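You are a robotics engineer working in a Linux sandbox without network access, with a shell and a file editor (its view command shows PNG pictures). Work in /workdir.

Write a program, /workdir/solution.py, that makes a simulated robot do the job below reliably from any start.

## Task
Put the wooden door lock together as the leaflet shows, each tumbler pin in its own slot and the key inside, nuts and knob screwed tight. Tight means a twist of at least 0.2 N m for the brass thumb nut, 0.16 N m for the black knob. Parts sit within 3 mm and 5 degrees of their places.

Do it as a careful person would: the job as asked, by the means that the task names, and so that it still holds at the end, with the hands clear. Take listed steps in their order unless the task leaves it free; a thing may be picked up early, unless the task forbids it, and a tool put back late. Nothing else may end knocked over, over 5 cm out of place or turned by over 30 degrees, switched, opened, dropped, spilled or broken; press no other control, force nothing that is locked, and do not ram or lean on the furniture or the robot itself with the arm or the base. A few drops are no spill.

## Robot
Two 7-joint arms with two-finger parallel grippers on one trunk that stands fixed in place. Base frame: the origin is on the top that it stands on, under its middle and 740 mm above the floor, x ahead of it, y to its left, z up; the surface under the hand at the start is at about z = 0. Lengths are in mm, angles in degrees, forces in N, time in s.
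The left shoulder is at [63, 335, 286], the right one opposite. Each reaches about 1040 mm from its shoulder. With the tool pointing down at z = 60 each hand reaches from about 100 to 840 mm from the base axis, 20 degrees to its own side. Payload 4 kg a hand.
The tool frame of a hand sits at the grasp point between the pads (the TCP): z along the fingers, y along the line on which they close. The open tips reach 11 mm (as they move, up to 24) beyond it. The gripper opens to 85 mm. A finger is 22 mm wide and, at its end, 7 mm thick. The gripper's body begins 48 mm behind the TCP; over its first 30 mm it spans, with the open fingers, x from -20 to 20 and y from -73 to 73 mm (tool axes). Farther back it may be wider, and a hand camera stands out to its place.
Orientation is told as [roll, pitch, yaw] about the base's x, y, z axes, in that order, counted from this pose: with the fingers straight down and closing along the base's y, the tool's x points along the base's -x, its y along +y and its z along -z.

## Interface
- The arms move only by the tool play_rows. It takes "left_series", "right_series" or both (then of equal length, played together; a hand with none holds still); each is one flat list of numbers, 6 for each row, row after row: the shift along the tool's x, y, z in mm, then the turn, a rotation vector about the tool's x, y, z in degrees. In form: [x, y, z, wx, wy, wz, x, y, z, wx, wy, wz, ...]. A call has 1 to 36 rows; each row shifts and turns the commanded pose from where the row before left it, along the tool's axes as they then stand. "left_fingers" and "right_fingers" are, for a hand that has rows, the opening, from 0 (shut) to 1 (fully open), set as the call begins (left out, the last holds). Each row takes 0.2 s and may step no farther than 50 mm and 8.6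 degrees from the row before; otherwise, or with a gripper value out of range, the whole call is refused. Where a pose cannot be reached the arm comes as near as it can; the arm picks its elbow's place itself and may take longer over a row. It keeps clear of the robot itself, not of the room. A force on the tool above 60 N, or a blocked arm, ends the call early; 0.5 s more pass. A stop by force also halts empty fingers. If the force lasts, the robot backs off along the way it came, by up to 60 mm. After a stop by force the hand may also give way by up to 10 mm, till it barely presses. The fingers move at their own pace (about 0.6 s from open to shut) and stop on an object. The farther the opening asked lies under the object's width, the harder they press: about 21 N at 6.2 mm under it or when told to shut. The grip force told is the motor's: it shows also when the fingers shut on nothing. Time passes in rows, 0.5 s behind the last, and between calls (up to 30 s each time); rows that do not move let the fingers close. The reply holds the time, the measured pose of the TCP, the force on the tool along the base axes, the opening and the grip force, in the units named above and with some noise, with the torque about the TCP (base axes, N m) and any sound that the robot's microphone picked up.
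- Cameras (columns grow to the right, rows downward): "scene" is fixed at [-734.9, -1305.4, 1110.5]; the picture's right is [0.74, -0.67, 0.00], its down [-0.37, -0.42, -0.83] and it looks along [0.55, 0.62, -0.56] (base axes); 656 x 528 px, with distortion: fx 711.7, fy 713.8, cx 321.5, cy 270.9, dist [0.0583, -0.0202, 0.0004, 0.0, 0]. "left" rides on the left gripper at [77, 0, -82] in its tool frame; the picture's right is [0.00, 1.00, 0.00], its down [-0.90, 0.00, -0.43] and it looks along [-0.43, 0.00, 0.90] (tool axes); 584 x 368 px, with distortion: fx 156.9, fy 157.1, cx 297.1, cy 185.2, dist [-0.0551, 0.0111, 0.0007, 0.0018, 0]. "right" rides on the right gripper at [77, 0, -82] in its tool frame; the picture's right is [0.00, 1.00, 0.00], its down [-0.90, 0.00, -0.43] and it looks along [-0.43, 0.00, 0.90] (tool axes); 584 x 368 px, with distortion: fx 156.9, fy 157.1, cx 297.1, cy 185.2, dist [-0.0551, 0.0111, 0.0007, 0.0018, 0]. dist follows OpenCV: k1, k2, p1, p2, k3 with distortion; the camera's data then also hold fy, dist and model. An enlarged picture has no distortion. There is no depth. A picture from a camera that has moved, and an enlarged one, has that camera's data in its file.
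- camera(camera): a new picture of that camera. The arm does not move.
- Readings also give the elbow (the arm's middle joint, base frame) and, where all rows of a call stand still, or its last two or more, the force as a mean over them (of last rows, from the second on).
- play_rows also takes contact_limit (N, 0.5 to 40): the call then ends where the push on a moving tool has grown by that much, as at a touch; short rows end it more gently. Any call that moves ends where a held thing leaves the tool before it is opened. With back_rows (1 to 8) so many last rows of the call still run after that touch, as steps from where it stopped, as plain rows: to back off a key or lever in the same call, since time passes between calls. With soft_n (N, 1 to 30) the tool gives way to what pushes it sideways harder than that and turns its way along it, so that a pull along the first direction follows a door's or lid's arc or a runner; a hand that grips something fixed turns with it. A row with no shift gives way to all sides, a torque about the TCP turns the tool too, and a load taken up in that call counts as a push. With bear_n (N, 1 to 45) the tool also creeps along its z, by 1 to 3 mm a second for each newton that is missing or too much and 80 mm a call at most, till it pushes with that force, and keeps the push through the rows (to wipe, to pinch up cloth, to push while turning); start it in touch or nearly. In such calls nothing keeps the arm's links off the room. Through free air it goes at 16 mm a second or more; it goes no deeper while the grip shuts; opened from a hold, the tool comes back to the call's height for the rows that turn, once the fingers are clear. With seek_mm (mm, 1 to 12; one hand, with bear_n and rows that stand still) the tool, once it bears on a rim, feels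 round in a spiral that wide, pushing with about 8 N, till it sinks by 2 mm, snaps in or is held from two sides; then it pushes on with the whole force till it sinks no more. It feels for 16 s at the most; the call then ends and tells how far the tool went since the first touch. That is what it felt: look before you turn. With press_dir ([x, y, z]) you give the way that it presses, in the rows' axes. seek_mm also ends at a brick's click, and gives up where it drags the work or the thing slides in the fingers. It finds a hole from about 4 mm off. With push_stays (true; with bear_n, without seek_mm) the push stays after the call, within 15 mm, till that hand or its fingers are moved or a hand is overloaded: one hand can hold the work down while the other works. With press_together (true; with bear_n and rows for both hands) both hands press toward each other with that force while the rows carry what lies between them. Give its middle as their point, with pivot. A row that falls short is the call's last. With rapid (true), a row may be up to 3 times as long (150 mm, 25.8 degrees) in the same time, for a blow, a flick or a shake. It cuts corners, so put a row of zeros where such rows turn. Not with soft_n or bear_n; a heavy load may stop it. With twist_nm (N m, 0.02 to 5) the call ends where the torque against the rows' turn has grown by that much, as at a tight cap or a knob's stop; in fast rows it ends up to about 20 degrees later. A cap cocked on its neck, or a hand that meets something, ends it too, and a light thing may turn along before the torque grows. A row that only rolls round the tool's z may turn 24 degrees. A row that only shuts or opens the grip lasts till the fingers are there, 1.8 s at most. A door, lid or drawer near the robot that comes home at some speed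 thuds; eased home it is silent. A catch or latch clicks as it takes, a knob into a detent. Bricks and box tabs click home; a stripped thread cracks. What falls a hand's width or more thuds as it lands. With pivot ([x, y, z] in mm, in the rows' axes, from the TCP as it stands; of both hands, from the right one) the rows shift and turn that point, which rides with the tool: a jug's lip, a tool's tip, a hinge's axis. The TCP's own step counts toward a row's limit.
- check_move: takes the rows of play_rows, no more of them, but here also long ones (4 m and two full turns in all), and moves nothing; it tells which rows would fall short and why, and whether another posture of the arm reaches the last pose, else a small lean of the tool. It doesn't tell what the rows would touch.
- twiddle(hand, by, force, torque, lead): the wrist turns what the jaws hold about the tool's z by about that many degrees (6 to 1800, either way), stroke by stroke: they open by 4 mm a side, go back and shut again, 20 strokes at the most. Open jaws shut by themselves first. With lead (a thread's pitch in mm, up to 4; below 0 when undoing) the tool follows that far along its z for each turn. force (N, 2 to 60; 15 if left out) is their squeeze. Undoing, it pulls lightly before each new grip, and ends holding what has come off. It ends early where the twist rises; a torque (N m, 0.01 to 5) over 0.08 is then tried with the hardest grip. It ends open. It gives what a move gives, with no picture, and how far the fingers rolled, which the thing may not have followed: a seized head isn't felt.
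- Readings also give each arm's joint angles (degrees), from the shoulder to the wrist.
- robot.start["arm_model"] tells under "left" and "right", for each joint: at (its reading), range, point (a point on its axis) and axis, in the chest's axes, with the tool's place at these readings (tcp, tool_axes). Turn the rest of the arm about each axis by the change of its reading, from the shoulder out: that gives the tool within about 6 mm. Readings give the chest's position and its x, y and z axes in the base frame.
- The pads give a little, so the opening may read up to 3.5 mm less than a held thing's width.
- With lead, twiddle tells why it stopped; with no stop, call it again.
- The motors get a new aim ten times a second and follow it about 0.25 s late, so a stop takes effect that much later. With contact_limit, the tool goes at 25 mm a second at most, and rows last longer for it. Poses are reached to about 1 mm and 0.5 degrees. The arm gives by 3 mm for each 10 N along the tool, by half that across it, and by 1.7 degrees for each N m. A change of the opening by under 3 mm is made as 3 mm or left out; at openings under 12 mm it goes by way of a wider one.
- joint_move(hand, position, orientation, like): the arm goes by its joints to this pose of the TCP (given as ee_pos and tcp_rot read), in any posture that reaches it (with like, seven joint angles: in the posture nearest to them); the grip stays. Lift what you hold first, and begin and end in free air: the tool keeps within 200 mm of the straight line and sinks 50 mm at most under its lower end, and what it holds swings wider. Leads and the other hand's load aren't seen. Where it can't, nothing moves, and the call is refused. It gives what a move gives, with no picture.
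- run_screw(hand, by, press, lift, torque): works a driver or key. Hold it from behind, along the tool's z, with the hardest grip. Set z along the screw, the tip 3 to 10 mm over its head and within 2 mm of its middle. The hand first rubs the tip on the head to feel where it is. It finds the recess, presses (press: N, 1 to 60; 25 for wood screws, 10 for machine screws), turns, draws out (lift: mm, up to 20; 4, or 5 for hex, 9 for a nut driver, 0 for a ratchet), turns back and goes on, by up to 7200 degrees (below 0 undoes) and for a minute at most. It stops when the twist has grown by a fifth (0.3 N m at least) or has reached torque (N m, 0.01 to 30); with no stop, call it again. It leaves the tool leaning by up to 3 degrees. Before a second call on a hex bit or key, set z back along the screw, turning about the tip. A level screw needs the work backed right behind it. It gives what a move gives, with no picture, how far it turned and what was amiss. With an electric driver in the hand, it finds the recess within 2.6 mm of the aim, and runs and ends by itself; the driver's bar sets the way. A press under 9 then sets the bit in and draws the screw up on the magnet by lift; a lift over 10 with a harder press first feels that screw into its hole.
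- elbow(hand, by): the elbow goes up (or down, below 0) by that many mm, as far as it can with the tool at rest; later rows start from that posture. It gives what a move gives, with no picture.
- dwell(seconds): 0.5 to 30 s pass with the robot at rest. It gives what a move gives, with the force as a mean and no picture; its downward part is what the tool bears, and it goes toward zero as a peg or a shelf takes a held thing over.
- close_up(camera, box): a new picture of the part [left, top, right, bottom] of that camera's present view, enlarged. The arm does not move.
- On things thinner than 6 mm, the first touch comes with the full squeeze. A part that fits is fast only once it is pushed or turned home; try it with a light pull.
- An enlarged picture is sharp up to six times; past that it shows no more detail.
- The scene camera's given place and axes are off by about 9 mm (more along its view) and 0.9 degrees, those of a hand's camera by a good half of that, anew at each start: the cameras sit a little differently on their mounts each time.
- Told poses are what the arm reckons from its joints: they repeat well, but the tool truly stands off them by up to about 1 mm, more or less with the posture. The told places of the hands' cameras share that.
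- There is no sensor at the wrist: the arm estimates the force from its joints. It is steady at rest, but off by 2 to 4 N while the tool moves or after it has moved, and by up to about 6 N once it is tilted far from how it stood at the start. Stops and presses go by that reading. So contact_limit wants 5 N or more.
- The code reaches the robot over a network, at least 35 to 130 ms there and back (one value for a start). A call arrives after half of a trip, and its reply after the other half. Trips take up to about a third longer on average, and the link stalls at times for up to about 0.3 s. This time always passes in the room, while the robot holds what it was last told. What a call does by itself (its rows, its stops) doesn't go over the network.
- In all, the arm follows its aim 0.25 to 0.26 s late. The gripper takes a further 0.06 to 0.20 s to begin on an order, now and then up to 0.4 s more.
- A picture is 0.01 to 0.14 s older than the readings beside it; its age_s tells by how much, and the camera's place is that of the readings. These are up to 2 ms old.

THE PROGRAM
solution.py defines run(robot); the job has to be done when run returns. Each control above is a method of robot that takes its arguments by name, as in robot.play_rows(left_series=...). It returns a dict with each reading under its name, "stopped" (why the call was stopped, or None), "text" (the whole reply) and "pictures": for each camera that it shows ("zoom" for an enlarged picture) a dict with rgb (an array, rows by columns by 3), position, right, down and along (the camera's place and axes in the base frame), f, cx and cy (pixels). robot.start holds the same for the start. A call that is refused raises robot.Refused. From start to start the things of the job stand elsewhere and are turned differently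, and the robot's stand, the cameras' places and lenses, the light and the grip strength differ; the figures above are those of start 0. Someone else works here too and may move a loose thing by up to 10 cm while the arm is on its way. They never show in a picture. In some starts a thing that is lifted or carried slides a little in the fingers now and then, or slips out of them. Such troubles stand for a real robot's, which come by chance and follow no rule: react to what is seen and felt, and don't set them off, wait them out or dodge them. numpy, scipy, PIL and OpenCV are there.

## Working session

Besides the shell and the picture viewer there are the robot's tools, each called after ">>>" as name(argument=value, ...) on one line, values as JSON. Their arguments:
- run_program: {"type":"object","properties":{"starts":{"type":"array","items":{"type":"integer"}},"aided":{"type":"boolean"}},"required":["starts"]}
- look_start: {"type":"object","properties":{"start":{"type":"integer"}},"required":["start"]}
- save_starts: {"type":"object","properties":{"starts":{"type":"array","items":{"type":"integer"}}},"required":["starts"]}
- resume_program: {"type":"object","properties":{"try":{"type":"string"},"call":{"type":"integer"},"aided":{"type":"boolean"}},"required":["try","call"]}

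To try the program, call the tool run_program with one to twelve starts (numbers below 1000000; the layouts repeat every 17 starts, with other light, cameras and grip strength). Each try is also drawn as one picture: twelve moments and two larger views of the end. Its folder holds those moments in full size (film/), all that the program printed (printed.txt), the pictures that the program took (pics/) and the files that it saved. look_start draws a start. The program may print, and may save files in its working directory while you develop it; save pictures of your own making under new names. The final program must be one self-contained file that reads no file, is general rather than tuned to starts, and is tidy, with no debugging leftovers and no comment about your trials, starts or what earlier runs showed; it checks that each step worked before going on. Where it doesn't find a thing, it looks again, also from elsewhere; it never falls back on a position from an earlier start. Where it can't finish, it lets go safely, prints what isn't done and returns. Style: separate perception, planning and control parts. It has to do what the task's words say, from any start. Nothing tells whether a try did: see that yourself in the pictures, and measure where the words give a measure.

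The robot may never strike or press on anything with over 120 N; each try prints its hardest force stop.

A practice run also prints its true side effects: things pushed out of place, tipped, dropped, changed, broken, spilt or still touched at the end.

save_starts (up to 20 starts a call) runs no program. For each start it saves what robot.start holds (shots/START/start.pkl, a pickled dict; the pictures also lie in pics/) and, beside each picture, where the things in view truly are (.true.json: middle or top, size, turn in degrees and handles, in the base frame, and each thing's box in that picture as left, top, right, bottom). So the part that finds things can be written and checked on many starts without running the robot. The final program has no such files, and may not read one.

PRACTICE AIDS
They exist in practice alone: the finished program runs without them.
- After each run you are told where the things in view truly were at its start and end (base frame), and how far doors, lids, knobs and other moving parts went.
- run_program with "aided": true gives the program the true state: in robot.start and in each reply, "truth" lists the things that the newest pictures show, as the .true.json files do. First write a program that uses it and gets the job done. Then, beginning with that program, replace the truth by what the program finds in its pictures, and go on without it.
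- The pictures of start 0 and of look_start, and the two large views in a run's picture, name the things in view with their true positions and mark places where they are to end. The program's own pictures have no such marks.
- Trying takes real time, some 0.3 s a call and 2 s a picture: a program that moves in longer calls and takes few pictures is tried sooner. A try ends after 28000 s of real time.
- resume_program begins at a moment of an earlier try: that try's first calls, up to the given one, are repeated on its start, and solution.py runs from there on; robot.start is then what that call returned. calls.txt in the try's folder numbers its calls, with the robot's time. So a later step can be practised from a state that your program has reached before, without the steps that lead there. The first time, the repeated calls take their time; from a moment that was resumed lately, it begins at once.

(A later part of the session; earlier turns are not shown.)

```bash
cd /workdir && cat src/c_planning.py
```

```text
# ======================================================================================
# Planning
# ======================================================================================

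TOOL_DOWN = spin(Y, 180)
CAMERA_PLACE = np.array([77.0, 0.0, -82.0])
SIGHT_LINE = np.array([-0.17, 0.0, 0.985])
TILTS = (0, 12, -12, 25, -25, 35, 45, 55, 63)
HOVER = 65.0
LAST_STRETCH = 36.0
CLEAR_OF_STUDS = 92.0
TALLEST_PART = 35.0
FAR_STRETCH = 685.0
TIP_OFFSETS = grid(np.arange(-14.0, 15, 2), [0], np.arange(-6.0, 15))

# A way for a hand to get at a part: the part's pose, the tool's pose on it, how far the fingers open,
# the height and posture from which the tool comes down, and how far it can turn the part to each side.
Access = namedtuple("Access", "cost pose hold opening rise posture sweep")
# A move of a part by one hand, to its seat or, if that is None, to another place on the bench.
# With no `put`, the part is only turned where it lies.
Transfer = namedtuple("Transfer", "cost side part width pick put seat")


@dataclass(eq=False)
class Grasp:
    """A hand, its tool's pose in a part's frame, and the part's width between the fingers."""
    side: str
    hold: np.ndarray
    width: float
    cost: float


class Kinematics:
    """One arm's joints: where they put the tool and the links, and which angles reach a pose."""

    UPPER_ARM, FOREARM, HAND = 420.8, 314.3, 309.5
    LIMITS = np.array([170, 122, 170, 143, 170, 113, 166])
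    LINK_RADIUS = 46.0

    def __init__(self, start, side):
        model, chest = start["arm_model"][side], shift(*start["chest position"])
        chest[:3, :3] = np.transpose(start["chest axes"])
        self.sign = 1 if side == "left" else -1
        self.rest = np.array(model["at"], float)
        self.pivots = carry(chest, model["point"])
        self.axes = np.array(model["axis"]) @ chest[:3, :3].T
        self.axes /= norm(self.axes, axis=1, keepdims=True)
        self.tool = chest @ shift(*model["tcp"])
        self.tool[:3, :3] = Rotation.from_matrix(chest[:3, :3] @ np.transpose(model["tool_axes"])).as_matrix()
        self.shoulder = carry(chest, (60.0, 330.0 * self.sign, 0.0))

    def chain(self, joints):
        """The tool's pose, and each joint's pivot and axis."""
        pose, pivots, axes = np.eye(4), [], []
        for pivot, axis, angle in zip(self.pivots, self.axes, joints - self.rest):
            pivots.append(carry(pose, pivot))
            axes.append(pose[:3, :3] @ axis)
            step = spin(axis, angle)
            step[:3, 3] = pivot - step[:3, :3] @ pivot
            pose = pose @ step
        return pose @ self.tool, np.array(pivots), np.array(axes)

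    def forward(self, joints):
        return self.chain(joints)[0]

    def body(self, joints):
        """Points along the middle of the arm from the shoulder on; the last three are in the hand."""
        tool, pivots, _ = self.chain(joints)
        knots = [self.shoulder, pivots[3], carry(tool, -self.HAND * Z), carry(tool, -175 * Z)]
        links = [np.linspace(a, b, n + 1)[1:] for a, b, n in zip(knots, knots[1:], (9, 7, 3))]
        return np.concatenate(links + [carry(tool, [(0, 0, -100), (70, 0, -120), (0, 0, -30)])])

    def follow(self, joints, tool):
        """The joints after the least change that brings the tool to a nearby pose."""
        for _ in range(2):
            now, pivots, axes = self.chain(joints)
            error = np.r_[place_of(tool) - place_of(now), to_twist(tool @ inv(now))[3:]]
            slopes = np.r_[np.radians(np.cross(axes, place_of(now) - pivots)).T, axes.T]
            joints = joints + slopes.T @ np.linalg.solve(slopes @ slopes.T + 1e-4 * np.eye(6), error)
        return joints

    def stretch(self, tool):
        return norm(carry(tool, -self.HAND * Z) - self.shoulder)

    def reaches(self, tool):
        return 258 < self.stretch(tool) < 724

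    def overreach(self, tool):
        """The level shift towards the shoulder that would ease a stretched arm."""
        way = (self.shoulder - carry(tool, -self.HAND * Z)) * (1, 1, 0)
        return way / norm(way) * max(0.0, self.stretch(tool) - FAR_STRETCH)

    def inverse(self, tool, swivel=0.0):
        """Joint angles with the elbow up, or swung aside by `swivel`. None if they are out of range."""
        if not self.reaches(tool):
            return None
        line, length = carry(tool, -self.HAND * Z) - self.shoulder, self.stretch(tool)
        way = line / length
        up = spin(way, swivel)[:3, :3] @ (Z - way * way[2]) / np.hypot(*way[:2])
        along = (self.UPPER_ARM ** 2 - self.FOREARM ** 2 + length ** 2) / (2 * length)
        elbow = along * way + np.sqrt(self.UPPER_ARM ** 2 - along ** 2) * up
        ahead = 1 if elbow[:2] @ line[:2] >= 0 else -1
        q1 = np.degrees(np.arctan2(ahead * elbow[1], ahead * elbow[0]))
        q2 = ahead * np.degrees(np.arccos(elbow[2] / self.UPPER_ARM))
        frame = (spin(Z, q1) @ spin(Y, q2))[:3, :3]
        forearm = frame.T @ (line - elbow) / self.FOREARM
        q3, q4 = np.degrees([np.arctan2(forearm[1], forearm[0]), np.arccos(forearm[2])])
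        wrist = (frame @ (spin(Z, q3) @ spin(Y, q4))[:3, :3]).T @ tool[:3, :3] * (-1, -1, 1)
        q5, q6, q7 = np.degrees([np.arctan2(wrist[1, 2], wrist[0, 2]), np.arccos(np.clip(wrist[2, 2], -1, 1)),
                                 np.arctan2(wrist[2, 1], -wrist[2, 0])])
        if abs(q5) > 120:
            q5, q6, q7 = wrap(q5 + 180), -q6, wrap(q7 + 180)
        joints = np.array([-self.sign * q1, q2, self.sign * q3, q4, self.sign * q5, q6, self.sign * q7])
        return joints if (np.abs(joints) < self.LIMITS).all() else None

    def raised(self, joints, height):
        """The arm tipped up at the shoulder, so that its wrist rises by about that much."""
        angle = min(np.degrees(height / self.stretch(self.forward(joints))), 45.0)
        return np.clip(joints + angle * np.array([0, -1, 0, 0, 0, 1, 0]), -self.LIMITS, self.LIMITS)


@functools.lru_cache(maxsize=None)
def hand_skin(opening):
    return np.r_[hand_shape(opening).skin, CAMERA_CASE.skin]


def clearance(points, obstacles, cap=40.0, floor=0.0):
    """The least distance from the points to the floor and the (shape, pose) obstacles, up to `cap`."""
    least = min(cap, points[:, 2].min() - floor)
    low, high = points.min(0) - cap, points.max(0) + cap
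    for shape, pose in obstacles:
        corners = carry(pose, shape.corners)
        if (corners.min(0) < high).all() and (corners.max(0) > low).all():
            local = carry(inv(pose), points)
            near = ((local > shape.low - max(least, 0)) & (local < shape.high + max(least, 0))).all(1)
            if near.any():
                least = min(least, shape.distance(local[near]).min())
    return least


def is_near(kind, pose, shape, at):
    """Whether a shape stands so close to a part that it may be in the fingers' way."""
    return clearance(carry(pose, kind.shape.skin), [(shape, at)], floor=-np.inf) < 40


class Room:
    """What an arm has to keep clear of: things that stand about, the trunk and the other arm.

    `misses` are the tool's poses for grips that went wrong; none is tried a third time."""

    def __init__(self, kinematics, things, other_arm, misses):
        self.kinematics, self.things, self.other_arm, self.misses = kinematics, things, other_arm, misses

    def hand_clearance(self, tool, opening, load=None, floor=0.0):
        """How free the hand is, and the points of its load, given in the tool's frame."""
        points = hand_skin(round(opening))
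        return clearance(carry(tool, points if load is None else np.r_[points, load]), self.things + TRUNK, floor=floor)

    def arm_clearance(self, joints):
        body, radius = self.kinematics.body(joints), self.kinematics.LINK_RADIUS
        apart = norm(body[:, None] - self.other_arm, axis=2).min() - 2 * radius - 50
        return min(apart, min(clearance(body[:-3], self.things, 90), clearance(body[4:-3], TRUNK, 90)) - radius)

    def gap_for_fingers(self, tool, opening, things):
        """Like hand_clearance, but for narrow places, where thin things count too."""
        hand, back = hand_shape(round(opening)), inv(tool)
        near = [carry(back @ pose, shape.skin) for shape, pose in things
                if shape.radius < 300 and shape.distance(carry(inv(pose), [place_of(tool)]))[0] < 110]
        gap = clearance(carry(tool, hand_skin(round(opening))), things + TRUNK, 12)
        return min([gap] + [hand.distance(points[norm(points, axis=1) < 120]).min(initial=gap) for points in near])

    def way_up(self, tool, rise, opening, load=None):
        """The pose to which the hand rises by up to so much. A stretched arm is drawn in as far as there is room."""
        def gaps(step):
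            return np.array([self.hand_clearance(shift(*k * step) @ tool, opening, load) for k in spaced(0, 1, 0.125)])

        while rise > 15 and clearance(carry(lifted(tool, rise), hand_skin(round(opening))), TRUNK) < 5:
            rise -= 5
        inward, needed = self.kinematics.overreach(lifted(tool, rise)), np.minimum(gaps(rise * Z), 12) - 0.3
        share = next(share for share in (1, 0.6, 0.3, 0) if (gaps(rise * Z + share * inward) > needed).all())
        return shift(*rise * Z + share * inward) @ tool

    def within_limits(self, joints, tool):
        return (self.kinematics.reaches(tool) and (np.abs(joints) < self.kinematics.LIMITS).all()
                and self.arm_clearance(joints) > 12)

    def access(self, kind, grasp, pose, rise, extras, turning=False):
        """How the hand comes down to hold a part at this pose, or None if it can't."""
        tool, hover = pose @ grasp.hold, above(pose @ grasp.hold, rise)
        posture = self.posture(hover) if self.kinematics.reaches(tool) else None
        if posture is None or sum(alike(tool, miss, 6, 8) for miss in self.misses) > 1:
            return None
        low = self.kinematics.follow(self.kinematics.follow(posture, lifted(tool, rise / 2)), tool)
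        if not self.within_limits(low, tool) or self.hand_clearance(hover, min(grasp.width + extras[0], 85)) < 8:
            return None
        things = self.things + [(kind.shape, pose)]
        for extra in extras:
            opening = min(grasp.width + extra, 85)
            gap = min(self.gap_for_fingers(above(tool, up), opening, things) for up in (0, 12, 30))
            from_trunk = clearance(carry(tool, hand_skin(round(opening))), TRUNK[:1], 12)
            if gap > min(1.9, extra / 2 - 0.4) and from_trunk > 1.9:
                break
        else:
            return None
        stretch = self.kinematics.stretch(tool)
        strain = max(0, stretch - FAR_STRETCH, 290 - stretch) / 8 + max(0, abs(low[6]) - 120) / 15
        cost = (extras[0] - extra) / 4 + strain
        sweep = None
        if turning:
            sweep = [self.sweep(low, tool, place_of(pose), opening, way) for way in (1, -1)]
            if min(sweep) < 24:
                return None
            cost += 4000 / sum(sweep)
        return Access(cost + grasp.cost, pose, grasp.hold, opening, rise, posture, sweep)

    def sweep(self, joints, tool, point, opening, way):
        """How far the tool can turn about the upright through a point, anticlockwise for way = 1."""
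        for angle in range(12, 121, 12):
            turned = about(point, way * angle) @ tool
            joints = self.kinematics.follow(joints, turned)
            if not self.within_limits(joints, turned) or self.hand_clearance(turned, opening) < 1.9:
                return angle - 12
        return angle

    def posture(self, tool):
        """Joint angles that put the tool there with the arm's links clear, or None."""
        if self.kinematics.reaches(tool):
            for swivel in (0, 12, -12, 25, -25, 40, -40):
                joints = self.kinematics.inverse(tool, swivel)
                if joints is not None and self.arm_clearance(joints) > 15:
                    return joints
        return None

    def parking(self, keep_from):
        """A high posture close to the shoulder, as far from the given points as the room allows."""
        def worth(joints):
            gap = norm(keep_from[:, :2] - self.kinematics.forward(joints)[:2, 3], axis=1).min()
            return min(self.arm_clearance(joints), 25) * 100 + min(gap, 320) - 0.3 * abs(joints[0])

        return max((np.array([-outward, -5, 0, 95, 0, 90, 0.0]) for outward in (-15, 0, 20, 40, 60, 80)), key=worth)

    def viewpoints(self, target, distance, joints_now, dislike, aside):
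        """Postures from which the camera has the target in clear view, as (cost, posture).

        `dislike` tells what a posture and the camera's place in it cost besides."""
        outward = np.cross(target - self.kinematics.shoulder, Z)
        found, patch = [], target + grid([-30, 0, 30], [-30, 0, 30], [10])
        for slant in (0, 20, -15, 35, 50):
            for yaw in range(0, 360, 30):
                tool = spin(outward / norm(outward), slant) @ spin(Z, yaw) @ TOOL_DOWN
                tool[:3, 3] = target - tool[:3, :3] @ (distance * SIGHT_LINE + CAMERA_PLACE + aside * Y)
                joints = self.posture(tool)
                if joints is not None and self.hand_clearance(tool, 85) > 30:
                    eye = carry(tool, CAMERA_PLACE)
                    hidden = np.any([shape.hides(carry(inv(pose), eye), carry(inv(pose), patch))
                                     for shape, pose in self.things + TRUNK if shape.radius > 200], 0).mean()
                    effort = abs(slant) / 4 + np.abs(joints - joints_now).max() / 20
                    found.append((effort + 30 * hidden + dislike(joints, eye), joints))
            if slant != 0 and any(cost < 12 for cost, _ in found):
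                break
        return found


class Router:
    """Finds ways between two postures that keep an arm, its hand and the hand's load clear of a room."""

    MARGIN = 15.0
    SCATTER = np.array([30, 25, 20, 25, 20, 25, 60])

    def __init__(self, room, start, goal, opening, load=None):
        self.room, self.start, self.goal, self.opening, self.load = room, start, goal, opening, load
        self.ceiling = max(room.kinematics.forward(end)[2, 3] for end in (start, goal)) + (600 if load is None else 330)
        self.ends = [(end, min(self.gap(end), self.MARGIN) - 1) for end in (start, goal)]

    def gap(self, joints):
        room, tool = self.room, self.room.kinematics.forward(joints)
        return min(room.arm_clearance(joints), room.hand_clearance(tool, self.opening, self.load, TALLEST_PART),
                   self.ceiling - tool[2, 3])

    def is_clear(self, joints):
        """Near an end of the way that is in a narrow place, less than the usual margin will do."""
        narrow = min(gap + 0.25 * np.abs(joints - end).max() for end, gap in self.ends)
        return self.gap(joints) > min(self.MARGIN, narrow)

    def advance(self, a, b):
        """The farthest posture to which the arm gets on the straight way from a to b."""
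        path = np.linspace(a, b, int(np.abs((b - a) * (1, 1, 1, 1, 0.6, 0.6, 0.3)).max() / 2) + 2)[1:]
        return [a, *itertools.takewhile(self.is_clear, path)][-1]

    def joins(self, a, b):
        return self.is_clear((a + b) / 2) and np.allclose(self.advance(a, b), b)

    def ways(self):
        """Lists of postures that lead to the goal: plain ways first, then searched ones."""
        lift, start, goal = self.room.kinematics.raised, self.start, self.goal
        plain = [[goal]] + [[lift((start + goal) / 2, height), goal] for height in (50, 110)]
        for height in (60, 130, 220):
            up, down = lift(start, height), lift(goal, height)
            plain += [[up, goal], [down, goal], [up, down, goal]]
        plain = (way for way in plain if all(map(self.joins, [start] + way, way)))
        searched = (self.shortened(way)[1:] for _ in range(4) if (way := self.search()))
        for way in itertools.chain(plain, searched):
            yield [stop for a, b in zip([start] + way, way) for stop in self.divided(a, b)]

    def divided(self, a, b):
        """The stops from a to b, such that the tool neither strays nor sinks too far for one move by the joints."""
        places = np.array([place_of(self.room.kinematics.forward(joints)) for joints in np.linspace(a, b, 9)])
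        chord = np.linspace(places[0], places[-1], 9)
        if norm(places - chord, axis=1).max() < 150 and places[:, 2].min() > chord[:, 2].min() - 35:
            return [b]
        return self.divided(a, (a + b) / 2) + self.divided((a + b) / 2, b)

    def search(self):
        """Grow a tree of clear ways from each end till the two meet. None if they don't."""
        def grow(tree, target):
            branch = min(tree, key=lambda branch: norm((branch[-1] - target) / self.SCATTER))
            reached = self.advance(branch[-1], target)
            if reached is not branch[-1]:
                tree.append(branch + [reached])
                return tree[-1]
            return None

        trees, limits = ([[self.start]], [[self.goal]]), self.room.kinematics.LIMITS - 2
        for turn in range(300):
            mine, other = trees[turn % 2], trees[1 - turn % 2]
            near = mine[RANDOM.integers(len(mine))][-1]
            target = near + RANDOM.normal(size=7) * self.SCATTER * RANDOM.uniform(0.1, 1)
            branch = grow(mine, np.clip(target, -limits, limits))
            meeting = branch and grow(other, branch[-1])
            if meeting and np.allclose(meeting[-1], branch[-1]):
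                return (branch + meeting[-2::-1])[::1 - 2 * (turn % 2)]
        return None

    def shortened(self, way):
        """The way without the postures that can be skipped."""
        if len(way) < 3:
            return way
        onward = next((i for i in range(len(way) - 1, 1, -1) if self.joins(way[0], way[i])), 1)
        return way[:1] + self.shortened(way[onward:])


def about(point, angle):
    """A turn about the upright through a point."""
    return shift(*point) @ spin(Z, angle) @ shift(*-np.asarray(point))


def above(tool, height):
    """An open hand's pose on its way to or from a hold. The last stretch runs along the faces that it takes."""
    way, near = Z - tool[2, 1] * tool[:3, 1], min(height, LAST_STRETCH)
    return shift(*near * way / norm(way) + (height - near) * Z) @ tool


def hold_pose(grip, yaw, tilt):
    """The tool's pose in a part's frame, leaning about the closing line with the camera's side up."""
    tip = finger_reach(grip.width)
    pads = spin(Z, yaw) @ TOOL_DOWN @ spin(Y, tilt) @ shift(0, 0, 5 - tip)
    return shift(grip.x, grip.y, grip.floor - carry(pads, [(11, 0, tip), (-11, 0, tip)])[:, 2].min()) @ pads


def rolling_holds(kind, pose, landing, things):
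    """Ways to pinch a part as it lies among the things and to set it down as in `landing`.

    Each is (cost, the tool's pose in the part's frame, the width, how far the part falls when let go)."""
    things = [(shape, inv(at) @ pose) for shape, at in things if is_near(kind, pose, shape, at)]
    ups, holds = np.array([pose[2, :3], landing[2, :3]]), []
    for (axis, width, face), sign, angle in itertools.product(kind.pinches, (1, -1), range(0, 360, 10)):
        ahead = carry(spin(axis, angle), np.roll(axis, 1))
        tips = shift(*face.mean(0))
        tips[:3, :3] = np.c_[np.cross(sign * axis, ahead), sign * axis, ahead]
        slants = np.degrees(np.arccos(np.clip(-ups @ ahead, -1, 1)))
        if slants[0] > 66 or slants[1] > 92:
            continue
        seen = carry(inv(tips), face) - TIP_OFFSETS[:, None]
        covered = ((np.abs(seen[..., 0]) < 10) & (seen[..., 2] < -1)).mean(1)
        narrow, wide = (hand_skin(round(min(width + extra, 85))) - finger_reach(width) * Z for extra in (4, 10))
        hand, fingers = np.r_[narrow, wide], narrow[narrow[:, 2] > -20]
        lowest = [carry(at, TIP_OFFSETS)[:, 2] + (hand @ at[2, :3]).min() for at in (pose @ tips, landing @ tips)]
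        fall = np.maximum(2.3 - lowest[1], 0)
        costs = 20 * (1 - covered) + 2 * fall + norm(TIP_OFFSETS - 4 * Z, axis=1) / 20
        fitting = np.flatnonzero((lowest[0] > 2.3) & (covered > 0.14) & (fall < 7))
        for shape, back in things:
            points = carry(back @ tips, (TIP_OFFSETS[fitting, None] + fingers).reshape(-1, 3))
            fitting = fitting[(shape.distance(points).reshape(-1, len(fingers)) > 1.8).all(1)]
        if len(fitting):
            best = fitting[costs[fitting].argmin()]
            hold = tips @ shift(*TIP_OFFSETS[best]) @ shift(0, 0, -finger_reach(width))
            lever = norm(face.mean(0) - kind.shape.middle)
            holds.append((costs[best] + slants.max() / 8 + lever / 15, hold, width, fall[best]))
    return holds


class Planner:
    """Chooses the hand and the grasp that bring a part to its seat, or first to a better place.

    `places` gives the poses on the bench at which the part could be set down in one of its landings."""

    OPEN_TO_TAKE, OPEN_TO_LEAVE = (20, 14, 9, 6, 4), (10, 6, 4)

    def __init__(self, rooms, joints, part, seat, lock, places):
        self.rooms, self.joints, self.part, self.kind, self.seat = rooms, joints, part, part.kind, seat
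        self.goal = lock @ seat.pose
        self.places = functools.cache(lambda index: places(part, self.kind.landings[index]))
        self.grasps = [Grasp(side, hold_pose(grip, yaw, tilt), grip.width, abs(tilt) / 8)
                       for tilt in TILTS for side in rooms for grip in self.kind.grips for yaw in grip.yaws]
        self.taking, self.seating = functools.cache(self.taking), functools.cache(self.seating)

    def best_access(self, grasp, pose, rise, extras, turning=False):
        """The best way for a grasp, among the turns that leave the part looking the same."""
        room, turned = self.rooms[grasp.side], []
        for turn in self.kind.turns if lean(pose) < 25 else (0,):
            joints = room.kinematics.inverse(pose @ spin(Z, turn) @ grasp.hold)
            if joints is not None:
                turned.append((abs(joints[6]) / 60, turn))
        options, out_of_sight = [], carry(inv(grasp.hold), self.kind.shape.middle)[0] < -20
        for effort, turn in sorted(turned):
            access = room.access(self.kind, grasp, pose @ spin(Z, turn), rise, extras, turning)
            if access:
                options.append(access._replace(cost=access.cost + effort + 2 * out_of_sight))
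                if len(options) == (2 if turning else 4):
                    break
        return cheapest(options)

    def taking(self, grasp):
        upright = self.part.pose[2, 2] > 0.8
        return self.best_access(grasp, self.part.pose, self.rise(), self.OPEN_TO_TAKE) if upright else None

    def seating(self, grasp):
        rise = CLEAR_OF_STUDS - self.goal[2, 3]
        return self.best_access(grasp, self.goal, rise, self.OPEN_TO_LEAVE, self.seat.thread is not None)

    def rise(self):
        """How far the part is lifted to come free."""
        bottom = carry(self.part.pose, self.kind.shape.skin)[:, 2].min()
        return HOVER if bottom < 5 else max(40.0, CLEAR_OF_STUDS - bottom)

    def transfer(self, grasp, pick, put, seat=None, onward=0.0):
        travel = np.abs(self.joints[grasp.side] - pick.posture).max() + np.abs(pick.posture - put.posture).max()
        cost = pick.cost + put.cost + travel / 60 + onward
        return Transfer(cost, grasp.side, self.part, grasp.width, pick, put, seat)

    def direct(self):
        """The best transfer straight to the seat, or None."""
        options = []
        for grasp in self.grasps:
            if all(2 * grasp.cost < option.cost for option in options) and self.taking(grasp) and self.seating(grasp):
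                options.append(self.transfer(grasp, self.taking(grasp), self.seating(grasp), self.seat))
        return cheapest(options)

    def resumed(self):
        """The best way to get at a part that is on its thread already, or None."""
        x, y, height = np.maximum(place_of(self.part.pose) - place_of(self.goal), (-np.inf, -np.inf, 0))
        for grasp in filter(self.seating, self.grasps):
            put = self.seating(grasp)
            pick = put._replace(pose=shift(x, y, height) @ put.pose, rise=put.rise - height)
            return self.transfer(grasp, pick, put, self.seat)
        return None

    def relay(self):
        """The best transfer to a place on the bench from which the seat is in reach, or None."""
        firsts = sorted(filter(self.taking, self.grasps), key=lambda grasp: self.taking(grasp).cost)[:6]
        lasts = sorted(filter(self.seating, [grasp for grasp in self.grasps if grasp.cost < 4]),
                       key=lambda grasp: self.seating(grasp).cost)[:3]
        options = []
        for last, first in itertools.product(lasts, firsts):
            for place in self.places(0):
                put = self.best_access(first, place, HOVER, self.OPEN_TO_LEAVE[:1])
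                onward = put and self.best_access(last, place, HOVER, self.OPEN_TO_TAKE[:1])
                if onward:
                    cost = onward.cost + self.seating(last).cost
                    options.append(self.transfer(first, self.taking(first), put, None, cost))
                    if len(options) == 4:
                        break
            if options:
                break
        return cheapest(options)

    def skewed(self):
        """A transfer whose fingers come at an angle to the part and turn it into line as they shut."""
        upright = on_bench(self.kind, self.part.pose) and self.part.pose[2, 2] > 0.8
        for skew, grasp in itertools.product((12, -12, 24, -24, 36, -36) if upright else (), self.grasps):
            centre = carry(self.part.pose @ grasp.hold, finger_reach(grasp.width) * Z)
            half, whole = (about(centre, share * skew) @ self.part.pose for share in (0.5, 1))
            swept = np.concatenate([carry(pose, self.kind.shape.skin) for pose in (half, whole)]) + 5 * Z
            pick = self.best_access(grasp, whole, HOVER, (85 - grasp.width,))
            if pick and self.seating(grasp) and clearance(swept, self.rooms[grasp.side].things) > 3:
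                return Transfer(pick.cost, grasp.side, self.part, grasp.width, pick, None, None)
        return None

    def righting(self):
        """A transfer that sets the part down on the bench, upright or else so that it can be rolled on from there."""
        for index in range(len(self.kind.landings)):
            for transfer in itertools.islice(self.setting_down(index), 80):
                pose = fallen(self.kind, transfer.put.pose)
                if index == 0 or any(any(self.rolling(pose, HOVER, better)) for better in self.kind.landings[:index]):
                    return transfer
        return None

    def setting_down(self, index):
        """The transfers that set the part down in one of its landings, the handier ones first."""
        picks = itertools.islice(self.rolling(self.part.pose, self.rise(), self.kind.landings[index]), 8)
        for grasp, pick, fall in sorted(picks, key=lambda option: option[1].cost):
            places = (lifted(place, fall) for place in self.places(index))
            puts = filter(None, (self.best_access(grasp, place, HOVER, self.OPEN_TO_LEAVE[:1]) for place in places))
            transfers = [self.transfer(grasp, pick, put) for put in itertools.islice(puts, 60)]
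            yield from sorted(transfers, key=lambda transfer: transfer.cost)

    def rolling(self, pose, rise, landing):
        """The grasps that take the part at a pose and suit a landing, each with its access and the part's fall."""
        things = next(iter(self.rooms.values())).things
        turns = range(0, 180, 30) if self.kind.turns == ROUND and lean(pose) < 25 else (0,)
        holds = {option[1].round(1).tobytes(): option for turn in turns
                 for option in rolling_holds(self.kind, pose @ spin(Z, turn), landing, things)}
        holds = sorted(holds.values(), key=lambda option: option[0])
        for (cost, hold, width, fall), side in itertools.product(holds, self.rooms):
            grasp = Grasp(side, hold, width, cost)
            if pick := self.best_access(grasp, pose, rise, self.OPEN_TO_TAKE):
                yield grasp, pick, fall


def cheapest(options):
    return min(filter(None, options), key=lambda option: option.cost, default=None)
```

```bash
cd /workdir && cat src/d_control.py
```

```text
# ======================================================================================
# Control
# ======================================================================================

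class Setback(Exception):
    """A step went wrong in a way that another try may mend."""


class Refusal(Setback):
    """The robot didn't take an order, and nothing has moved."""


# The numeric libraries raise the last two on a picture or a plan that gives them nothing to work on.
TROUBLES = (Setback, ValueError, cv2.error)


def pose_from_reading(position, angles):
    pose = shift(*position)
    pose[:3, :3] = Rotation.from_euler("xyz", angles, degrees=True).as_matrix() @ TOOL_DOWN[:3, :3]
    return pose


class Link:
    """The robot's controls, with its newest readings."""

    def __init__(self, robot):
        self.robot, self.readings = robot, dict(robot.start)

    def call(self, control, **arguments):
        try:
            reply = getattr(self.robot, control)(**arguments)
        except self.robot.Refused as reason:
            raise Refusal(f"{control} was refused: {reason}") from reason
        self.readings.update(reply)
        heard(control, reply)  #DBG
        return reply


class Arm:
    """Moves one arm and its fingers, and takes its pictures.

    Rows count from the pose last commanded, which `aim` keeps; `tool` is the measured pose."""

    def __init__(self, link, side):
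        self.link, self.side = link, side
        self.kinematics = Kinematics(link.readings, side)
        self.camera = Camera(link.robot.start["pictures"][side], self.tool)
        self.aim = self.tool

    def reading(self, name):
        return self.link.readings[f"{self.side}_{name}"]

    @property
    def tool(self):
        return pose_from_reading(self.reading("ee_pos"), self.reading("tcp_rot"))

    @property
    def joints(self):
        return np.array(self.reading("joint angles"), float)

    @property
    def opening(self):
        return float(np.clip(self.reading("grip_width"), 0, 85))

    def picture(self, points=None):
        """The full view, or a close-up of the points."""
        if points is None:
            data = self.link.call("camera", camera=self.side)["pictures"][self.side]
        else:
            box = self.camera.box_around(self.tool, points)
            data = self.link.call("close_up", camera=self.side, box=box)["pictures"]["zoom"]
        return Picture(data, self.camera, place_of(self.tool), self.opening)

    def swing_to(self, joints, tool=None):
        """Go by the joints to a posture. Tells whether the robot took the order."""
        tool = self.kinematics.forward(joints) if tool is None else tool
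        angles = Rotation.from_matrix((tool @ TOOL_DOWN)[:3, :3]).as_euler("xyz", degrees=True)
        try:
            reply = self.link.call("joint_move", hand=self.side, position=place_of(tool).tolist(),
                                   orientation=angles.tolist(), like=joints.tolist())
        except Refusal:
            note("  REFUSED", self.joints, joints, sys.exc_info()[1])  #DBG
            return False
        self.aim = self.tool if reply["stopped"] else tool
        if reply["stopped"]:
            raise Setback(f"the {self.side} arm was stopped: {reply['stopped']}")
        return True

    def play(self, poses, opening=None, **limits):
        """Pass through the poses, a row for each. Gives the reason of a stop, or None."""
        if opening is not None:
            limits[f"{self.side}_fingers"] = float(np.clip(opening / 85, 0, 1))
        for first in range(0, len(poses), 36):
            chunk = [self.aim] + poses[first:first + 36]
            rows = [to_twist(inv(a) @ b) for a, b in zip(chunk, chunk[1:])]
            reply = self.link.call("play_rows", **{f"{self.side}_series": np.round(rows, 4).ravel().tolist()}, **limits)
            self.aim = chunk[-1]
            if reply["stopped"] or limits.get("twist_nm"): note("  play", self.side, reply["stopped"], self.reading("wrist_force"), self.reading("ft_torque"), self.opening)  #DBG
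            if reply["stopped"]:
                self.aim = self.tool
                if "on the row's line" in reply["stopped"]:
                    line = np.concatenate([between(a, b, 0.1, 0.1) for a, b in zip(chunk, chunk[1:])])
                    self.aim = line[norm(line[:, :3, 3] - place_of(self.tool), axis=1).argmin()]
                return reply["stopped"]
        return None

    def move(self, target, step=40.0):
        """Go straight to a pose through free air, and settle there. An arm stretched far is given time."""
        for _ in range(4):
            stopped = self.play(between(self.aim, target, step) + [target])
            if not stopped:
                return
            if "blocked" not in stopped or self.kinematics.stretch(self.tool) < FAR_STRETCH:
                break
        raise Setback(f"the {self.side} arm was stopped: {stopped}")

    def home_in(self, target):
        """Like move, but by the readings, should the commanded pose have been lost track of."""
        self.move(target)
        if norm(place_of(self.tool) - place_of(target)) > 1.3:
            note("  home_in", show(inv(target) @ self.tool))  #DBG
            self.aim = self.tool
            self.move(target)

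    def feel(self, target, step=5.0, force=6.0):
        """Go slowly towards a pose. Tells whether something was in the way."""
        stopped = self.play(between(self.aim, target, step) + [target], contact_limit=force)
        if stopped and "left the tool" in stopped:
            raise Setback(f"the {self.side} hand has lost what it held")
        return bool(stopped)

    def seek(self, width=3.0, force=8.0):
        """Bear down on a rim and feel round till what is held sinks in."""
        reply = self.link.call("play_rows", **{f"{self.side}_series": [0.0] * 12}, bear_n=force, seek_mm=width,
                               press_dir=(-self.aim[2, :3]).tolist())
        note("  seek", reply["stopped"], show(shift(*place_of(self.tool) - place_of(self.aim))), self.reading("wrist_force"), [l for l in reply["text"].split("\n") if ":" not in l[:22] or "seek" in l][:3])  #DBG
        self.aim = self.tool

    def set_fingers(self, opening):
        self.play([self.aim], opening)

    def open_wide(self):
        if self.opening < 80:
            self.set_fingers(85)

    def holds(self, width):
        return -5.0 < self.opening - width < 2.0

    def turn(self, point, angle, sink=0.0, **limits):
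        """Turn clockwise about the upright through a point, sinking meanwhile.

        Gives how far the tool turned, and the reason of a stop or None."""
        start = self.aim
        if lean(start) < 0.05 and norm(place_of(start)[:2] - point[:2]) < 0.05:
            shares = spaced(0, 1, 23.9 / abs(angle))[1:]
            stopped = self.play([start @ shift(0, 0, sink * k) @ spin(Z, angle * k) for k in shares], **limits)
        else:
            shares = spaced(0, 1, 8.5 / abs(angle))[1:]
            stopped = self.play([lifted(about(point, -angle * k) @ start, -sink * k) for k in shares], **limits)
        return angle / 2 + wrap(heading(start @ inv(self.tool)) - angle / 2), stopped

    def twist_about(self, point):
        """The twist in N m that the tool feels against a clockwise turn about the upright through a point."""
        lever = (place_of(self.tool) - point) / 1000
        return self.reading("ft_torque")[2] + np.cross(lever, self.reading("wrist_force"))[2]


class Screwing:
    """Turns a held part down its stud in strokes, till it is measured to be tight.

    Each move leaves the torque reading off by about half of a tight part's twist. So a stop by torque
    is only a hint, and the twist is gauged over many short moves, and several times running.
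    `point` is the part's seat, `height` how far it is reckoned to be above it, and `angle` how far
    the hand is turned clockwise from the middle of its sweep."""

    STOP, STANDING, SAFETY = 0.26, 0.11, 1.25
    GAUGE_STEPS, GAUGE_STEP, PEAK_STEPS = 12, 4.0, 4

    def __init__(self, arm, transfer, point, height):
        self.arm, self.transfer, self.point, self.height = arm, transfer, point, height
        self.thread, (self.back, self.forth) = transfer.seat.thread, transfer.put.sweep
        self.midway = shift(*point) @ spin(Z, heading(transfer.put.pose)) @ transfer.put.hold
        self.angle = 0.0

    def carry_out(self):
        """Gives the twist that the part bears in the end."""
        twists = []
        while len(twists) < 6 and (len(twists) < 3 or np.mean(twists) < self.SAFETY * self.thread.twist):
            if self.height < -3 * self.thread.pitch:
                raise Setback(f"the {self.transfer.part.kind.name} turns without getting tight")
            if twists or self.stroke() or self.height < 0:
                twist = self.gauge()
                twists = [] if twist is None else twists + [twist]
            if not twists:
                self.regrip()
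        return float(np.mean(twists))

    def stroke(self):
        """Turn to the end of the sweep. Tells whether the hand was stopped on the way."""
        sink = np.clip(self.height, 0, self.thread.pitch * (self.forth - self.angle) / 360)
        turned, stopped = self.arm.turn(self.point, self.forth - self.angle, sink, twist_nm=self.STOP)
        self.angle += turned
        self.height -= self.thread.pitch * turned / 360
        note("stroke", round(turned), bool(stopped), self.height)  #DBG
        return bool(stopped)

    def go_back(self):
        """Let go, and return to the start of the sweep."""
        arm = self.arm
        arm.set_fingers(self.transfer.put.opening)
        arm.home_in(lifted(about(self.point, -self.angle) @ self.midway, max(self.height, 0)))
        arm.turn(self.point, -self.back - self.angle)
        self.angle = -self.back

    def regrip(self):
        self.go_back()
        self.arm.set_fingers(0)
        if not self.arm.holds(self.transfer.width):
            raise Setback(f"the {self.transfer.part.kind.name} is off its stud")

    def felt(self):
        """The twists that the hand feels as it turns on in short steps."""
        twists = []
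        for _ in range(self.GAUGE_STEPS):
            self.angle += self.arm.turn(self.point, self.GAUGE_STEP)[0]
            twists.append(self.arm.twist_about(self.point))
        note("   felt %.3f sd %.3f" % (np.mean(twists), np.std(twists)), np.array(twists), self.arm.reading("gripper_force"), lean(self.arm.aim))  #DBG
        return np.array(twists)

    def idle(self):
        """What the hand feels in such steps with the fingers open."""
        twists = []
        for _ in range(2):
            self.go_back()
            twists.append(self.felt())
        return np.mean(twists)

    def gauge(self):
        """The twist that the part bears without turning, or None if it turns on.

        On a tight part the fingers slip from facet to facet. The twist peaks as they climb a corner."""
        idle = self.idle
        self.regrip()
        twists = self.felt() - idle
        peak = np.convolve(twists, np.ones(self.PEAK_STEPS), "valid").max() / self.PEAK_STEPS
        note("GAUGE %.3f" % twists.mean(), self.transfer.part.kind.name, self.height, true_yaw(self), "peak %.3f" % peak)  #DBG
        if twists.mean() > self.STANDING:
            return peak
        self.height -= self.thread.pitch * self.GAUGE_STEPS * self.GAUGE_STEP / 360
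        return None


def between(start, end, step, turn=8.0):
    """Poses along the straight way from start, which is left out, to end."""
    twist = to_twist(inv(start) @ end)
    count = int(max(1, np.ceil(norm(twist[:3]) / step), np.ceil(norm(twist[3:]) / turn)))
    return [start @ from_twist(twist * (i + 1) / count) for i in range(count)]
```

```bash
cd /workdir && sed -n 1,340p src/e_job.py
```

```text
# ======================================================================================
# The job
# ======================================================================================

class Workshop:
    """What is known of the bench, and how the arms get about in it."""

    def __init__(self, robot):
        self.link = Link(robot)
        _LINK[:] = [self.link]  #DBG
        self.arms = {side: Arm(self.link, side) for side in ("left", "right")}
        self.parts = [Part(seat.kind) for kind in KINDS.values() for seat in SEATS if seat.kind is kind]
        self.lock = self.leaflet = None
        self.parks, self.bench, self.misses = {}, [], []

    def other(self, arm):
        return next(other for other in self.arms.values() if other is not arm)

    def bodies(self, but=None):
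        """The lock and the parts whose places are known."""
        parts = [(part.kind.shape, part.pose) for part in self.parts if part.pose is not None and part is not but]
        return [(LOCK, self.lock)] + parts

    def fixtures(self):
        """The leaflet and the wall behind it."""
        if self.leaflet is None:
            return []
        wall = carry(inv(self.lock), place_of(self.leaflet))[1] + LEAFLET_DEPTH
        return [(LEAFLET, self.leaflet), (Shape(boxes=[(-3e3, 3e3, wall, 3e3, 0, 3e3)]), self.lock)]

    def covers(self, but=None):
        """All that may hide something from a camera."""
        return self.bodies(but) + self.fixtures() + TRUNK

    def room(self, arm, but=None, parked=True):
        """An arm's room, with the other arm parked, or else as it stands."""
        other = self.other(arm)
        body = other.kinematics.body(self.parks[other] if parked else other.joints)
        return Room(arm.kinematics, self.bodies(but) + self.fixtures(), body, self.misses)

    def loose(self):
        """The parts that aren't in yet and whose places are known."""
        return [part for part in self.parts if part.pose is not None and not part.seat]

    def neighbours(self, part):
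        """The loose parts that lie close to one."""
        return [other for other in self.loose()
                if other is not part and is_near(part.kind, part.pose, other.kind.shape, other.pose)]

    def is_threaded(self, kind, pose):
        return any(on_stud(seat, pose, self.lock) for seat in SEATS if seat.kind is kind)

    def in_the_way(self, seat):
        """The parts to be taken off before a seat is filled, the topmost first: strays, and those of later steps."""
        def rank(part):
            return STEPS[part.kind.name], carry(part.pose, part.kind.shape.middle)[2]

        strays = [part for part in self.loose()
                  if not on_bench(part.kind, part.pose) and not self.is_threaded(part.kind, part.pose)]
        later = [part for part in self.parts if part.seat and part.seat.step > seat.step]
        return sorted(strays + later, key=rank, reverse=True)

    def note_place(self, part, pose):
        part.pose = shift(*place_of(pose)) if self.is_threaded(part.kind, pose) else settled(part.kind, pose)
        if on_bench(part.kind, part.pose):
            self.bench.append(carry(part.pose, part.kind.shape.corners)[:, :2])

    def put_in(self, part, seat):
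        part.pose, part.seat = self.lock @ seat.pose, seat

    def free_places(self, part, landing):
        """Poses on bare bench where a part could be set down as in `landing`: roomy ones near the lock first.

        The bench is known to reach to all that stands on it, and to be bare as far as the kit lies."""
        feet = [arm.kinematics.shoulder for arm in self.arms.values()] + list(carry(self.lock, LOCK.corners))
        feet += [] if self.leaflet is None else list(carry(self.leaflet, [(-210, 0, 0), (210, 0, 0)]))
        bench, things, places = Delaunay(np.concatenate(self.bench + [np.array(feet)[:, :2]])), self.covers(part), []
        spots = grid(np.arange(-560, 421 - part.kind.shape.radius, 35), np.arange(-250, 271, 35), [0])
        spots = carry(self.lock, sorted(spots, key=norm))
        yaws = [0] if part.kind.turns == ROUND and lean(landing) < 25 else range(0, 360, 45)
        for spot, yaw in itertools.product(spots[bench.find_simplex(spots[:, :2]) >= 0], yaws):
            pose = shift(*spot) @ spin(Z, heading(self.lock) + yaw) @ landing
            points = carry(pose, part.kind.shape.skin)
            if (bench.find_simplex(points[:, :2]) >= 0).all() and (gap := clearance(points, things, 70, -np.inf)) >= 20:
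                places.append((gap // 35, pose))
        return [pose for _, pose in sorted(places, key=lambda place: -place[0])]

    def travel(self, arm, joints, tool=None, load=None):
        """Take the arm to a posture along a clear way. `tool` is the exact pose to end in."""
        if tool is not None:
            joints = arm.kinematics.follow(joints, tool)
        for _ in range(3):
            for way in Router(self.room(arm, parked=False), arm.joints, joints, arm.opening, load).ways():
                stops = [(stop, None) for stop in way[:-1]] + [(way[-1], tool)]
                if len(way) > 2: note("  way", len(way))  #DBG
                reached = len(list(itertools.takewhile(lambda stop: arm.swing_to(*stop), stops)))
                if reached == len(stops):
                    return
                if reached:
                    break
        raise Setback(f"the {arm.side} arm finds no clear way")

    def is_parked(self, arm):
        return np.abs(arm.joints - self.parks[arm])[:6].max() < 8

    def park(self, arm):
        if not self.is_parked(arm):
            self.travel(arm, np.r_[self.parks[arm][:6], np.clip(arm.joints[6], -100, 100)])

    def send(self, arm, joints, tool=None):
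        """Get the other arm out of the way, and this one to a posture."""
        self.park(self.other(arm))
        self.travel(arm, joints, tool)


class Scout:
    """Takes the cameras about to find the lock and its parts."""

    SURVEYS = ((0, 0, 0), (-60, -115, 0), (110, 80, 0))

    def __init__(self, shop):
        self.shop, self.arm = shop, None

    def get_bearings(self):
        """Find the lock and the leaflet roughly, and choose where each arm is out of the way."""
        shop = self.shop
        for _ in range(4):
            pictures = [arm.picture() for arm in shop.arms.values()]
            rough = [find_lock([picture]) for picture in pictures]
            seen = best_of(find_lock([arm.picture(surroundings(LOCK, seen.pose, 40))])
                           for arm, seen in zip(shop.arms.values(), rough) if seen.support)
            note("lock", seen.support and show(seen.pose), seen.support)  #DBG
            if seen.support > LIKELY:
                shop.lock = levelled(seen.pose)
                shop.leaflet = find_leaflet(pictures, shop.lock)
            if shop.leaflet is not None:
                break
            for arm in shop.arms.values():
                arm.move(lifted(arm.aim @ spin(Z, -np.sign(arm.joints[6] * arm.kinematics.sign) * 60), 25))
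        if shop.lock is None:
            raise Setback("the lock's base is nowhere to be seen")
        for arm in shop.arms.values():
            shop.parks[arm] = shop.room(arm, parked=False).parking(carry(shop.lock, LOCK.corners))

    def calibrate(self, arm):
        """Measure where the camera sits on the hand, by looking at the lock from several sides."""
        shop, views, middle = self.shop, [], carry(self.shop.lock, LOCK.middle)
        wrists = np.sign(arm.joints[6]) * np.array([135, 45, -45, -135, -90, 0, 90])
        for wrist, (distance, aside) in zip(wrists, itertools.cycle(((290, 90), (240, -90), (290, -90), (240, 90)))):
            self.take_stand(middle, distance, [arm], lambda joints, _: abs(joints[6] - wrist) / 3, aside)
            picture = arm.picture(surroundings(LOCK, shop.lock))
            seen = find_lock([picture])
            seen = fit(LOCK, seen.pose, [picture], UNBOUND) if seen.support else seen
            note("view", seen.support)  #DBG
            if seen.support > SURE:
                views.append((picture, seen.pose))
            if len(views) == 4:
                break
        if len(views) < 2:
            raise Setback(f"the {arm.side} camera can't make out the lock")
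        arm.camera.mount, shop.lock = solve_mount(arm.camera, views)
        note("MOUNT", show(inv(arm.camera.told_mount) @ arm.camera.mount), show(shop.lock))  #DBG

    def stands(self, target, distance, arms, dislike=lambda joints, eye: 0.0, aside=0.0):
        """Where a camera sees the target from, as (cost, arm, posture)."""
        return [(cost + 6 * self.shop.is_parked(arm), arm, joints) for arm in arms
                for cost, joints in self.shop.room(arm).viewpoints(target, distance, arm.joints, dislike, aside)]

    def take_stand(self, target, distance, arms=None, *wishes):
        """Bring a camera to where it sees the target. Its arm is then the scout's arm."""
        options = self.stands(target, distance, arms or self.shop.arms.values(), *wishes)
        if not options:
            raise Setback("no camera gets a view of the place")
        _, self.arm, joints = min(options, key=lambda option: option[0])
        self.shop.send(self.arm, joints)
        self.arm.open_wide()

    def look_over(self, spots, half, distance):
        """Close-ups of squares of the bench around the spots."""
        pictures, spots, arms = [], list(spots), self.shop.arms.values()
        square = grid([-half, 0, half], [-half, 0, half], [0]) @ self.shop.lock[:3, :3].T
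        while options := [(*option, i) for i, spot in enumerate(spots) for option in self.stands(spot, distance, arms)]:
            _, arm, joints, i = min(options, key=lambda option: option[0])
            self.shop.send(arm, joints)
            arm.open_wide()
            view = View(arm.camera, arm.tool, arm.opening)
            seen = [k for k, spot in enumerate(spots) if k == i or (
                norm(spot[:2] - view.eye[:2, 3]) < 0.75 * distance and view.shows(spot + 0.9 * square).all())]
            pictures += [arm.picture(spots[k] + square) for k in seen]
            spots = [spot for k, spot in enumerate(spots) if k not in seen]
        return pictures

    def survey(self, offset=SURVEYS[0], first=False):
        """Look over the whole bench for the parts whose places aren't known. At first they are all upright."""
        shop = self.shop
        pictures = self.look_over(carry(shop.lock, grid([-560, -280, 0, 290], [-110, 180], [0]) + offset), 175, 400)
        if first and shop.leaflet is not None:
            shop.leaflet = sight_leaflet(shop.leaflet, pictures)
        plan = PlanView(pictures, shop.lock, BENCH_RIM - 16, BENCH_REAR, 2.0, shop.covers())
        keep("stock", pictures, lock=shop.lock, leaflet=shop.leaflet, low=BENCH_RIM - 16, high=BENCH_REAR)  #DBG
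        for part in shop.parts if first else ():
            seen = best_of(find_parts(part.kind, plan, shop.bodies(), [UPRIGHT], 10))
            note("stock", part.kind.name, seen.support and show(seen.pose), seen.support)  #DBG
            if seen.support > SURE:
                shop.note_place(part, seen.pose)
        for part in [part for part in shop.parts if part.pose is None]:
            leads = find_parts(part.kind, plan, shop.bodies(), part.kind.rests[:1 if first else None], 20)
            for lead in distinct(leads, 60, 180)[:4]:
                if part.pose is None:
                    self.hunt(part, place_of(lead.pose), reach=70, distance=220, least=LIKELY)

    def scan(self, arm, part, place, reach):
        """A plan of close-ups that would show a part on the bench within reach of a place."""
        radius, lock = part.kind.shape.radius, self.shop.lock
        centre = levelled(lock @ shift(*np.maximum(carry(inv(lock), place)[:2], BENCH_RIM + reach)))
        half, view = reach + radius, View(arm.camera, arm.tool, arm.opening)
        count = int(np.ceil(half / max(110, 2 * radius)))
        steps = (2 * np.arange(count) + 1 - count) * half / count
        tile = grid([-1, 0, 1], [-1, 0, 1], [0, 0.3]) * (half / count + 10)
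        tiles = [carry(centre, tile + offset) for offset in grid(steps, steps, [0])]
        pictures = [arm.picture(tile[view.shows(tile)]) for tile in tiles if view.shows(tile).sum() > 5]
        keep("wide", pictures, kind=part.kind.name, place=place, reach=reach, others=[(s.boxes, s.drums, p) for s, p in self.shop.covers(part)])  #DBG
        cell = 1.5 if radius < 30 else 2.0
        return PlanView(pictures, centre, (-half, -half), (half, half), cell, self.shop.covers(part))

    def search_bench(self, arm, part, plan):
        """Sightings of a part in close-ups of the spots where a plan seems to show it on the bench."""
        kind, sightings = part.kind, []
        for lead in distinct(find_parts(kind, plan, self.shop.bodies(part), kind.rests, 4), 5, 25)[:4]:
            picture = arm.picture(surroundings(kind.shape, lead.pose, 20))
            seen = sight_loose(kind, lead.pose, picture, plan.covers)
            match = tint_match(kind, seen.pose, picture, bench_colour([plan]))
            sightings.append(Sighting(seen.pose, seen.support * match))
            note("lead", kind.name, show(lead.pose), lead.support, "->", show(seen.pose), seen.support, sightings[-1].support)  #DBG
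            keep("lead", [picture], kind=kind.name, guess=lead.pose, pose=seen.pose)  #DBG
            if best_at_rest(kind, sightings).support > CLEAR:
                break
        return sightings

    def search_jointly(self, part, plans, leads, place, reach):
        """The best sighting of a part that may lie on other things, in the plans from several stands and a close-up."""
        kind, covers, stands, sightings = part.kind, plans[0].covers, [plan.pictures for plan in plans], []
        for lead in distinct(find_anyhow(kind, stands, place, reach + kind.shape.radius, covers, leads), 5, 25)[:3]:
            picture = self.arm.picture(surroundings(kind.shape, lead.pose, 15))
            seen = sight_jointly(kind, lead.pose, [picture, *itertools.chain(*stands[:-1])], covers)
            match = tint_match(kind, seen.pose, picture, bench_colour(plans))
            sightings.append(Sighting(seen.pose, seen.support * (0.6 + 0.4 * match)))
            note("perch", kind.name, show(lead.pose), lead.support, "->", show(seen.pose), seen.support, match)  #DBG
            keep("perch", [picture], kind=kind.name, guess=lead.pose, pose=seen.pose)  #DBG
            if sightings[-1].support > BEYOND_DOUBT:
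                break
        return best_of(sightings)

    def search_round(self, part, hint, place, reach, distance, least=0.0):
        """The best sighting of a part at a hinted pose or around a place, from up to three sides.

        One side will do for a part that is clearly as hinted or on the bench, or if no lead has the `least` support."""
        def nearness(_, eye):
            return sum(max(0.0, 110 - norm((eye - place_of(plan.pictures[0].eye))[:2])) / 3 for plan in plans)

        plans, leads = [], []
        for _ in range(3):
            with contextlib.suppress(Setback):
                self.take_stand(place * (1, 1, 0), distance, None, nearness)
                if hint is not None:
                    leads.append(self.glance(self.arm, part, hint))
                    if leads[-1].support > CLEAR and same_lie(part.kind.shape, hint, leads[-1].pose):
                        return leads[-1]
                if (plan := self.scan(self.arm, part, place, reach)).bench:
                    plans.append(plan)
                    leads += self.search_bench(self.arm, part, plan)
            if best_at_rest(part.kind, leads).support > CLEAR or best_of(leads).support < least:
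                return best_at_rest(part.kind, leads)
        if len(plans) < 2:
            return best_at_rest(part.kind, leads)
        return self.search_jointly(part, plans, [lead.pose for lead in leads], place, reach)

    def hunt(self, part, place, reach=170, distance=280, least=0.0):
        """Look for a part around a place, and once more from closer by where that leaves a doubt."""
        hint, part.pose = part.pose, None
        seen = self.search_round(part, hint, place, reach, distance, least)
        if max(least, DOUBTFUL) < seen.support < (SURE + CLEAR) / 2:
            place = carry(seen.pose, part.kind.shape.middle)
            seen = best_of([seen, self.search_round(part, seen.pose, place, 50, 220)])
        note("HUNT", part.kind.name, seen.support and show(seen.pose @ shift(*part.kind.shape.middle)), seen.support, true_of(part.kind, place if seen.pose is None else place_of(seen.pose)))  #DBG
        if seen.support > SURE or (seen.support > FAIR and on_bench(part.kind, seen.pose)):
            self.shop.note_place(part, seen.pose)

    def recover(self, part, place):
        """Look for a part that has got away near a place, and at the loose ones that it may have pushed."""
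        if part.pose is None or part.lost_at is None:
            part.lost_at = place
        self.hunt(part, place)
        for other in self.shop.neighbours(part) if part.pose is not None else ():
            with contextlib.suppress(Setback):
                self.check_resting(self.arm, other)

    def find(self, seat):
        """The parts that could go in a seat and whose places are known, after as many looks as that takes."""
        def known():
            return [part for part in self.shop.loose() if part.kind is seat.kind]

        part = next(part for part in self.shop.parts if part.kind is seat.kind and not part.seat)
        for offset, place in zip(self.SURVEYS, (place_of(self.shop.lock), part.lost_at, None)):
            if not known():
                self.survey(offset)
            if not known() and place is not None:
                self.hunt(part, place, reach=220, distance=330)
        if not known():
            raise Setback(f"the {seat.kind.name} is nowhere to be seen")
        return known()

    def glance(self, arm, part, pose):
        """The sighting of a loose part in a close-up of where it should be."""
        picture = arm.picture(surroundings(part.kind.shape, pose))
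        seen = sight_loose(part.kind, pose, picture, self.shop.covers(part))
        note("resting", part.kind.name, show(inv(pose) @ seen.pose), seen.support)  #DBG
        keep("resting", [picture], kind=part.kind.name, guess=pose, pose=seen.pose)  #DBG
        return seen

    def check_resting(self, arm, part):
        """Look at a part that the hand is about to take, and for it if it isn't as it was."""
        known = part.pose
        plain, least = (CLEAR, FAIR) if on_bench(part.kind, known) else (SURE, LIKELY)
        seen = self.glance(arm, part, known)
        if seen.support < plain:
            other = best_at_rest(part.kind, self.search_bench(arm, part, self.scan(arm, part, place_of(known), 110)))
            seen = other if other.support > max(FAIR, seen.support + 0.05) else seen
        if seen.support < least:
            raise Setback(f"the {part.kind.name} isn't where it was")
        self.shop.note_place(part, seen.pose)

    def check_held(self, arm, part, held, covers=()):
        """Look at the part in the hand. Gives its pose in the tool's frame."""
        shape = part.kind.shape
        near = shape.skin[norm(carry(held, shape.skin), axis=1) < 110]
        picture = arm.picture(carry(arm.tool @ held, grid(*zip(near.min(0) - 8, near.max(0) + 8))))
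        seen = sight_held(part.kind, picture.tool @ held, [picture], covers)
```

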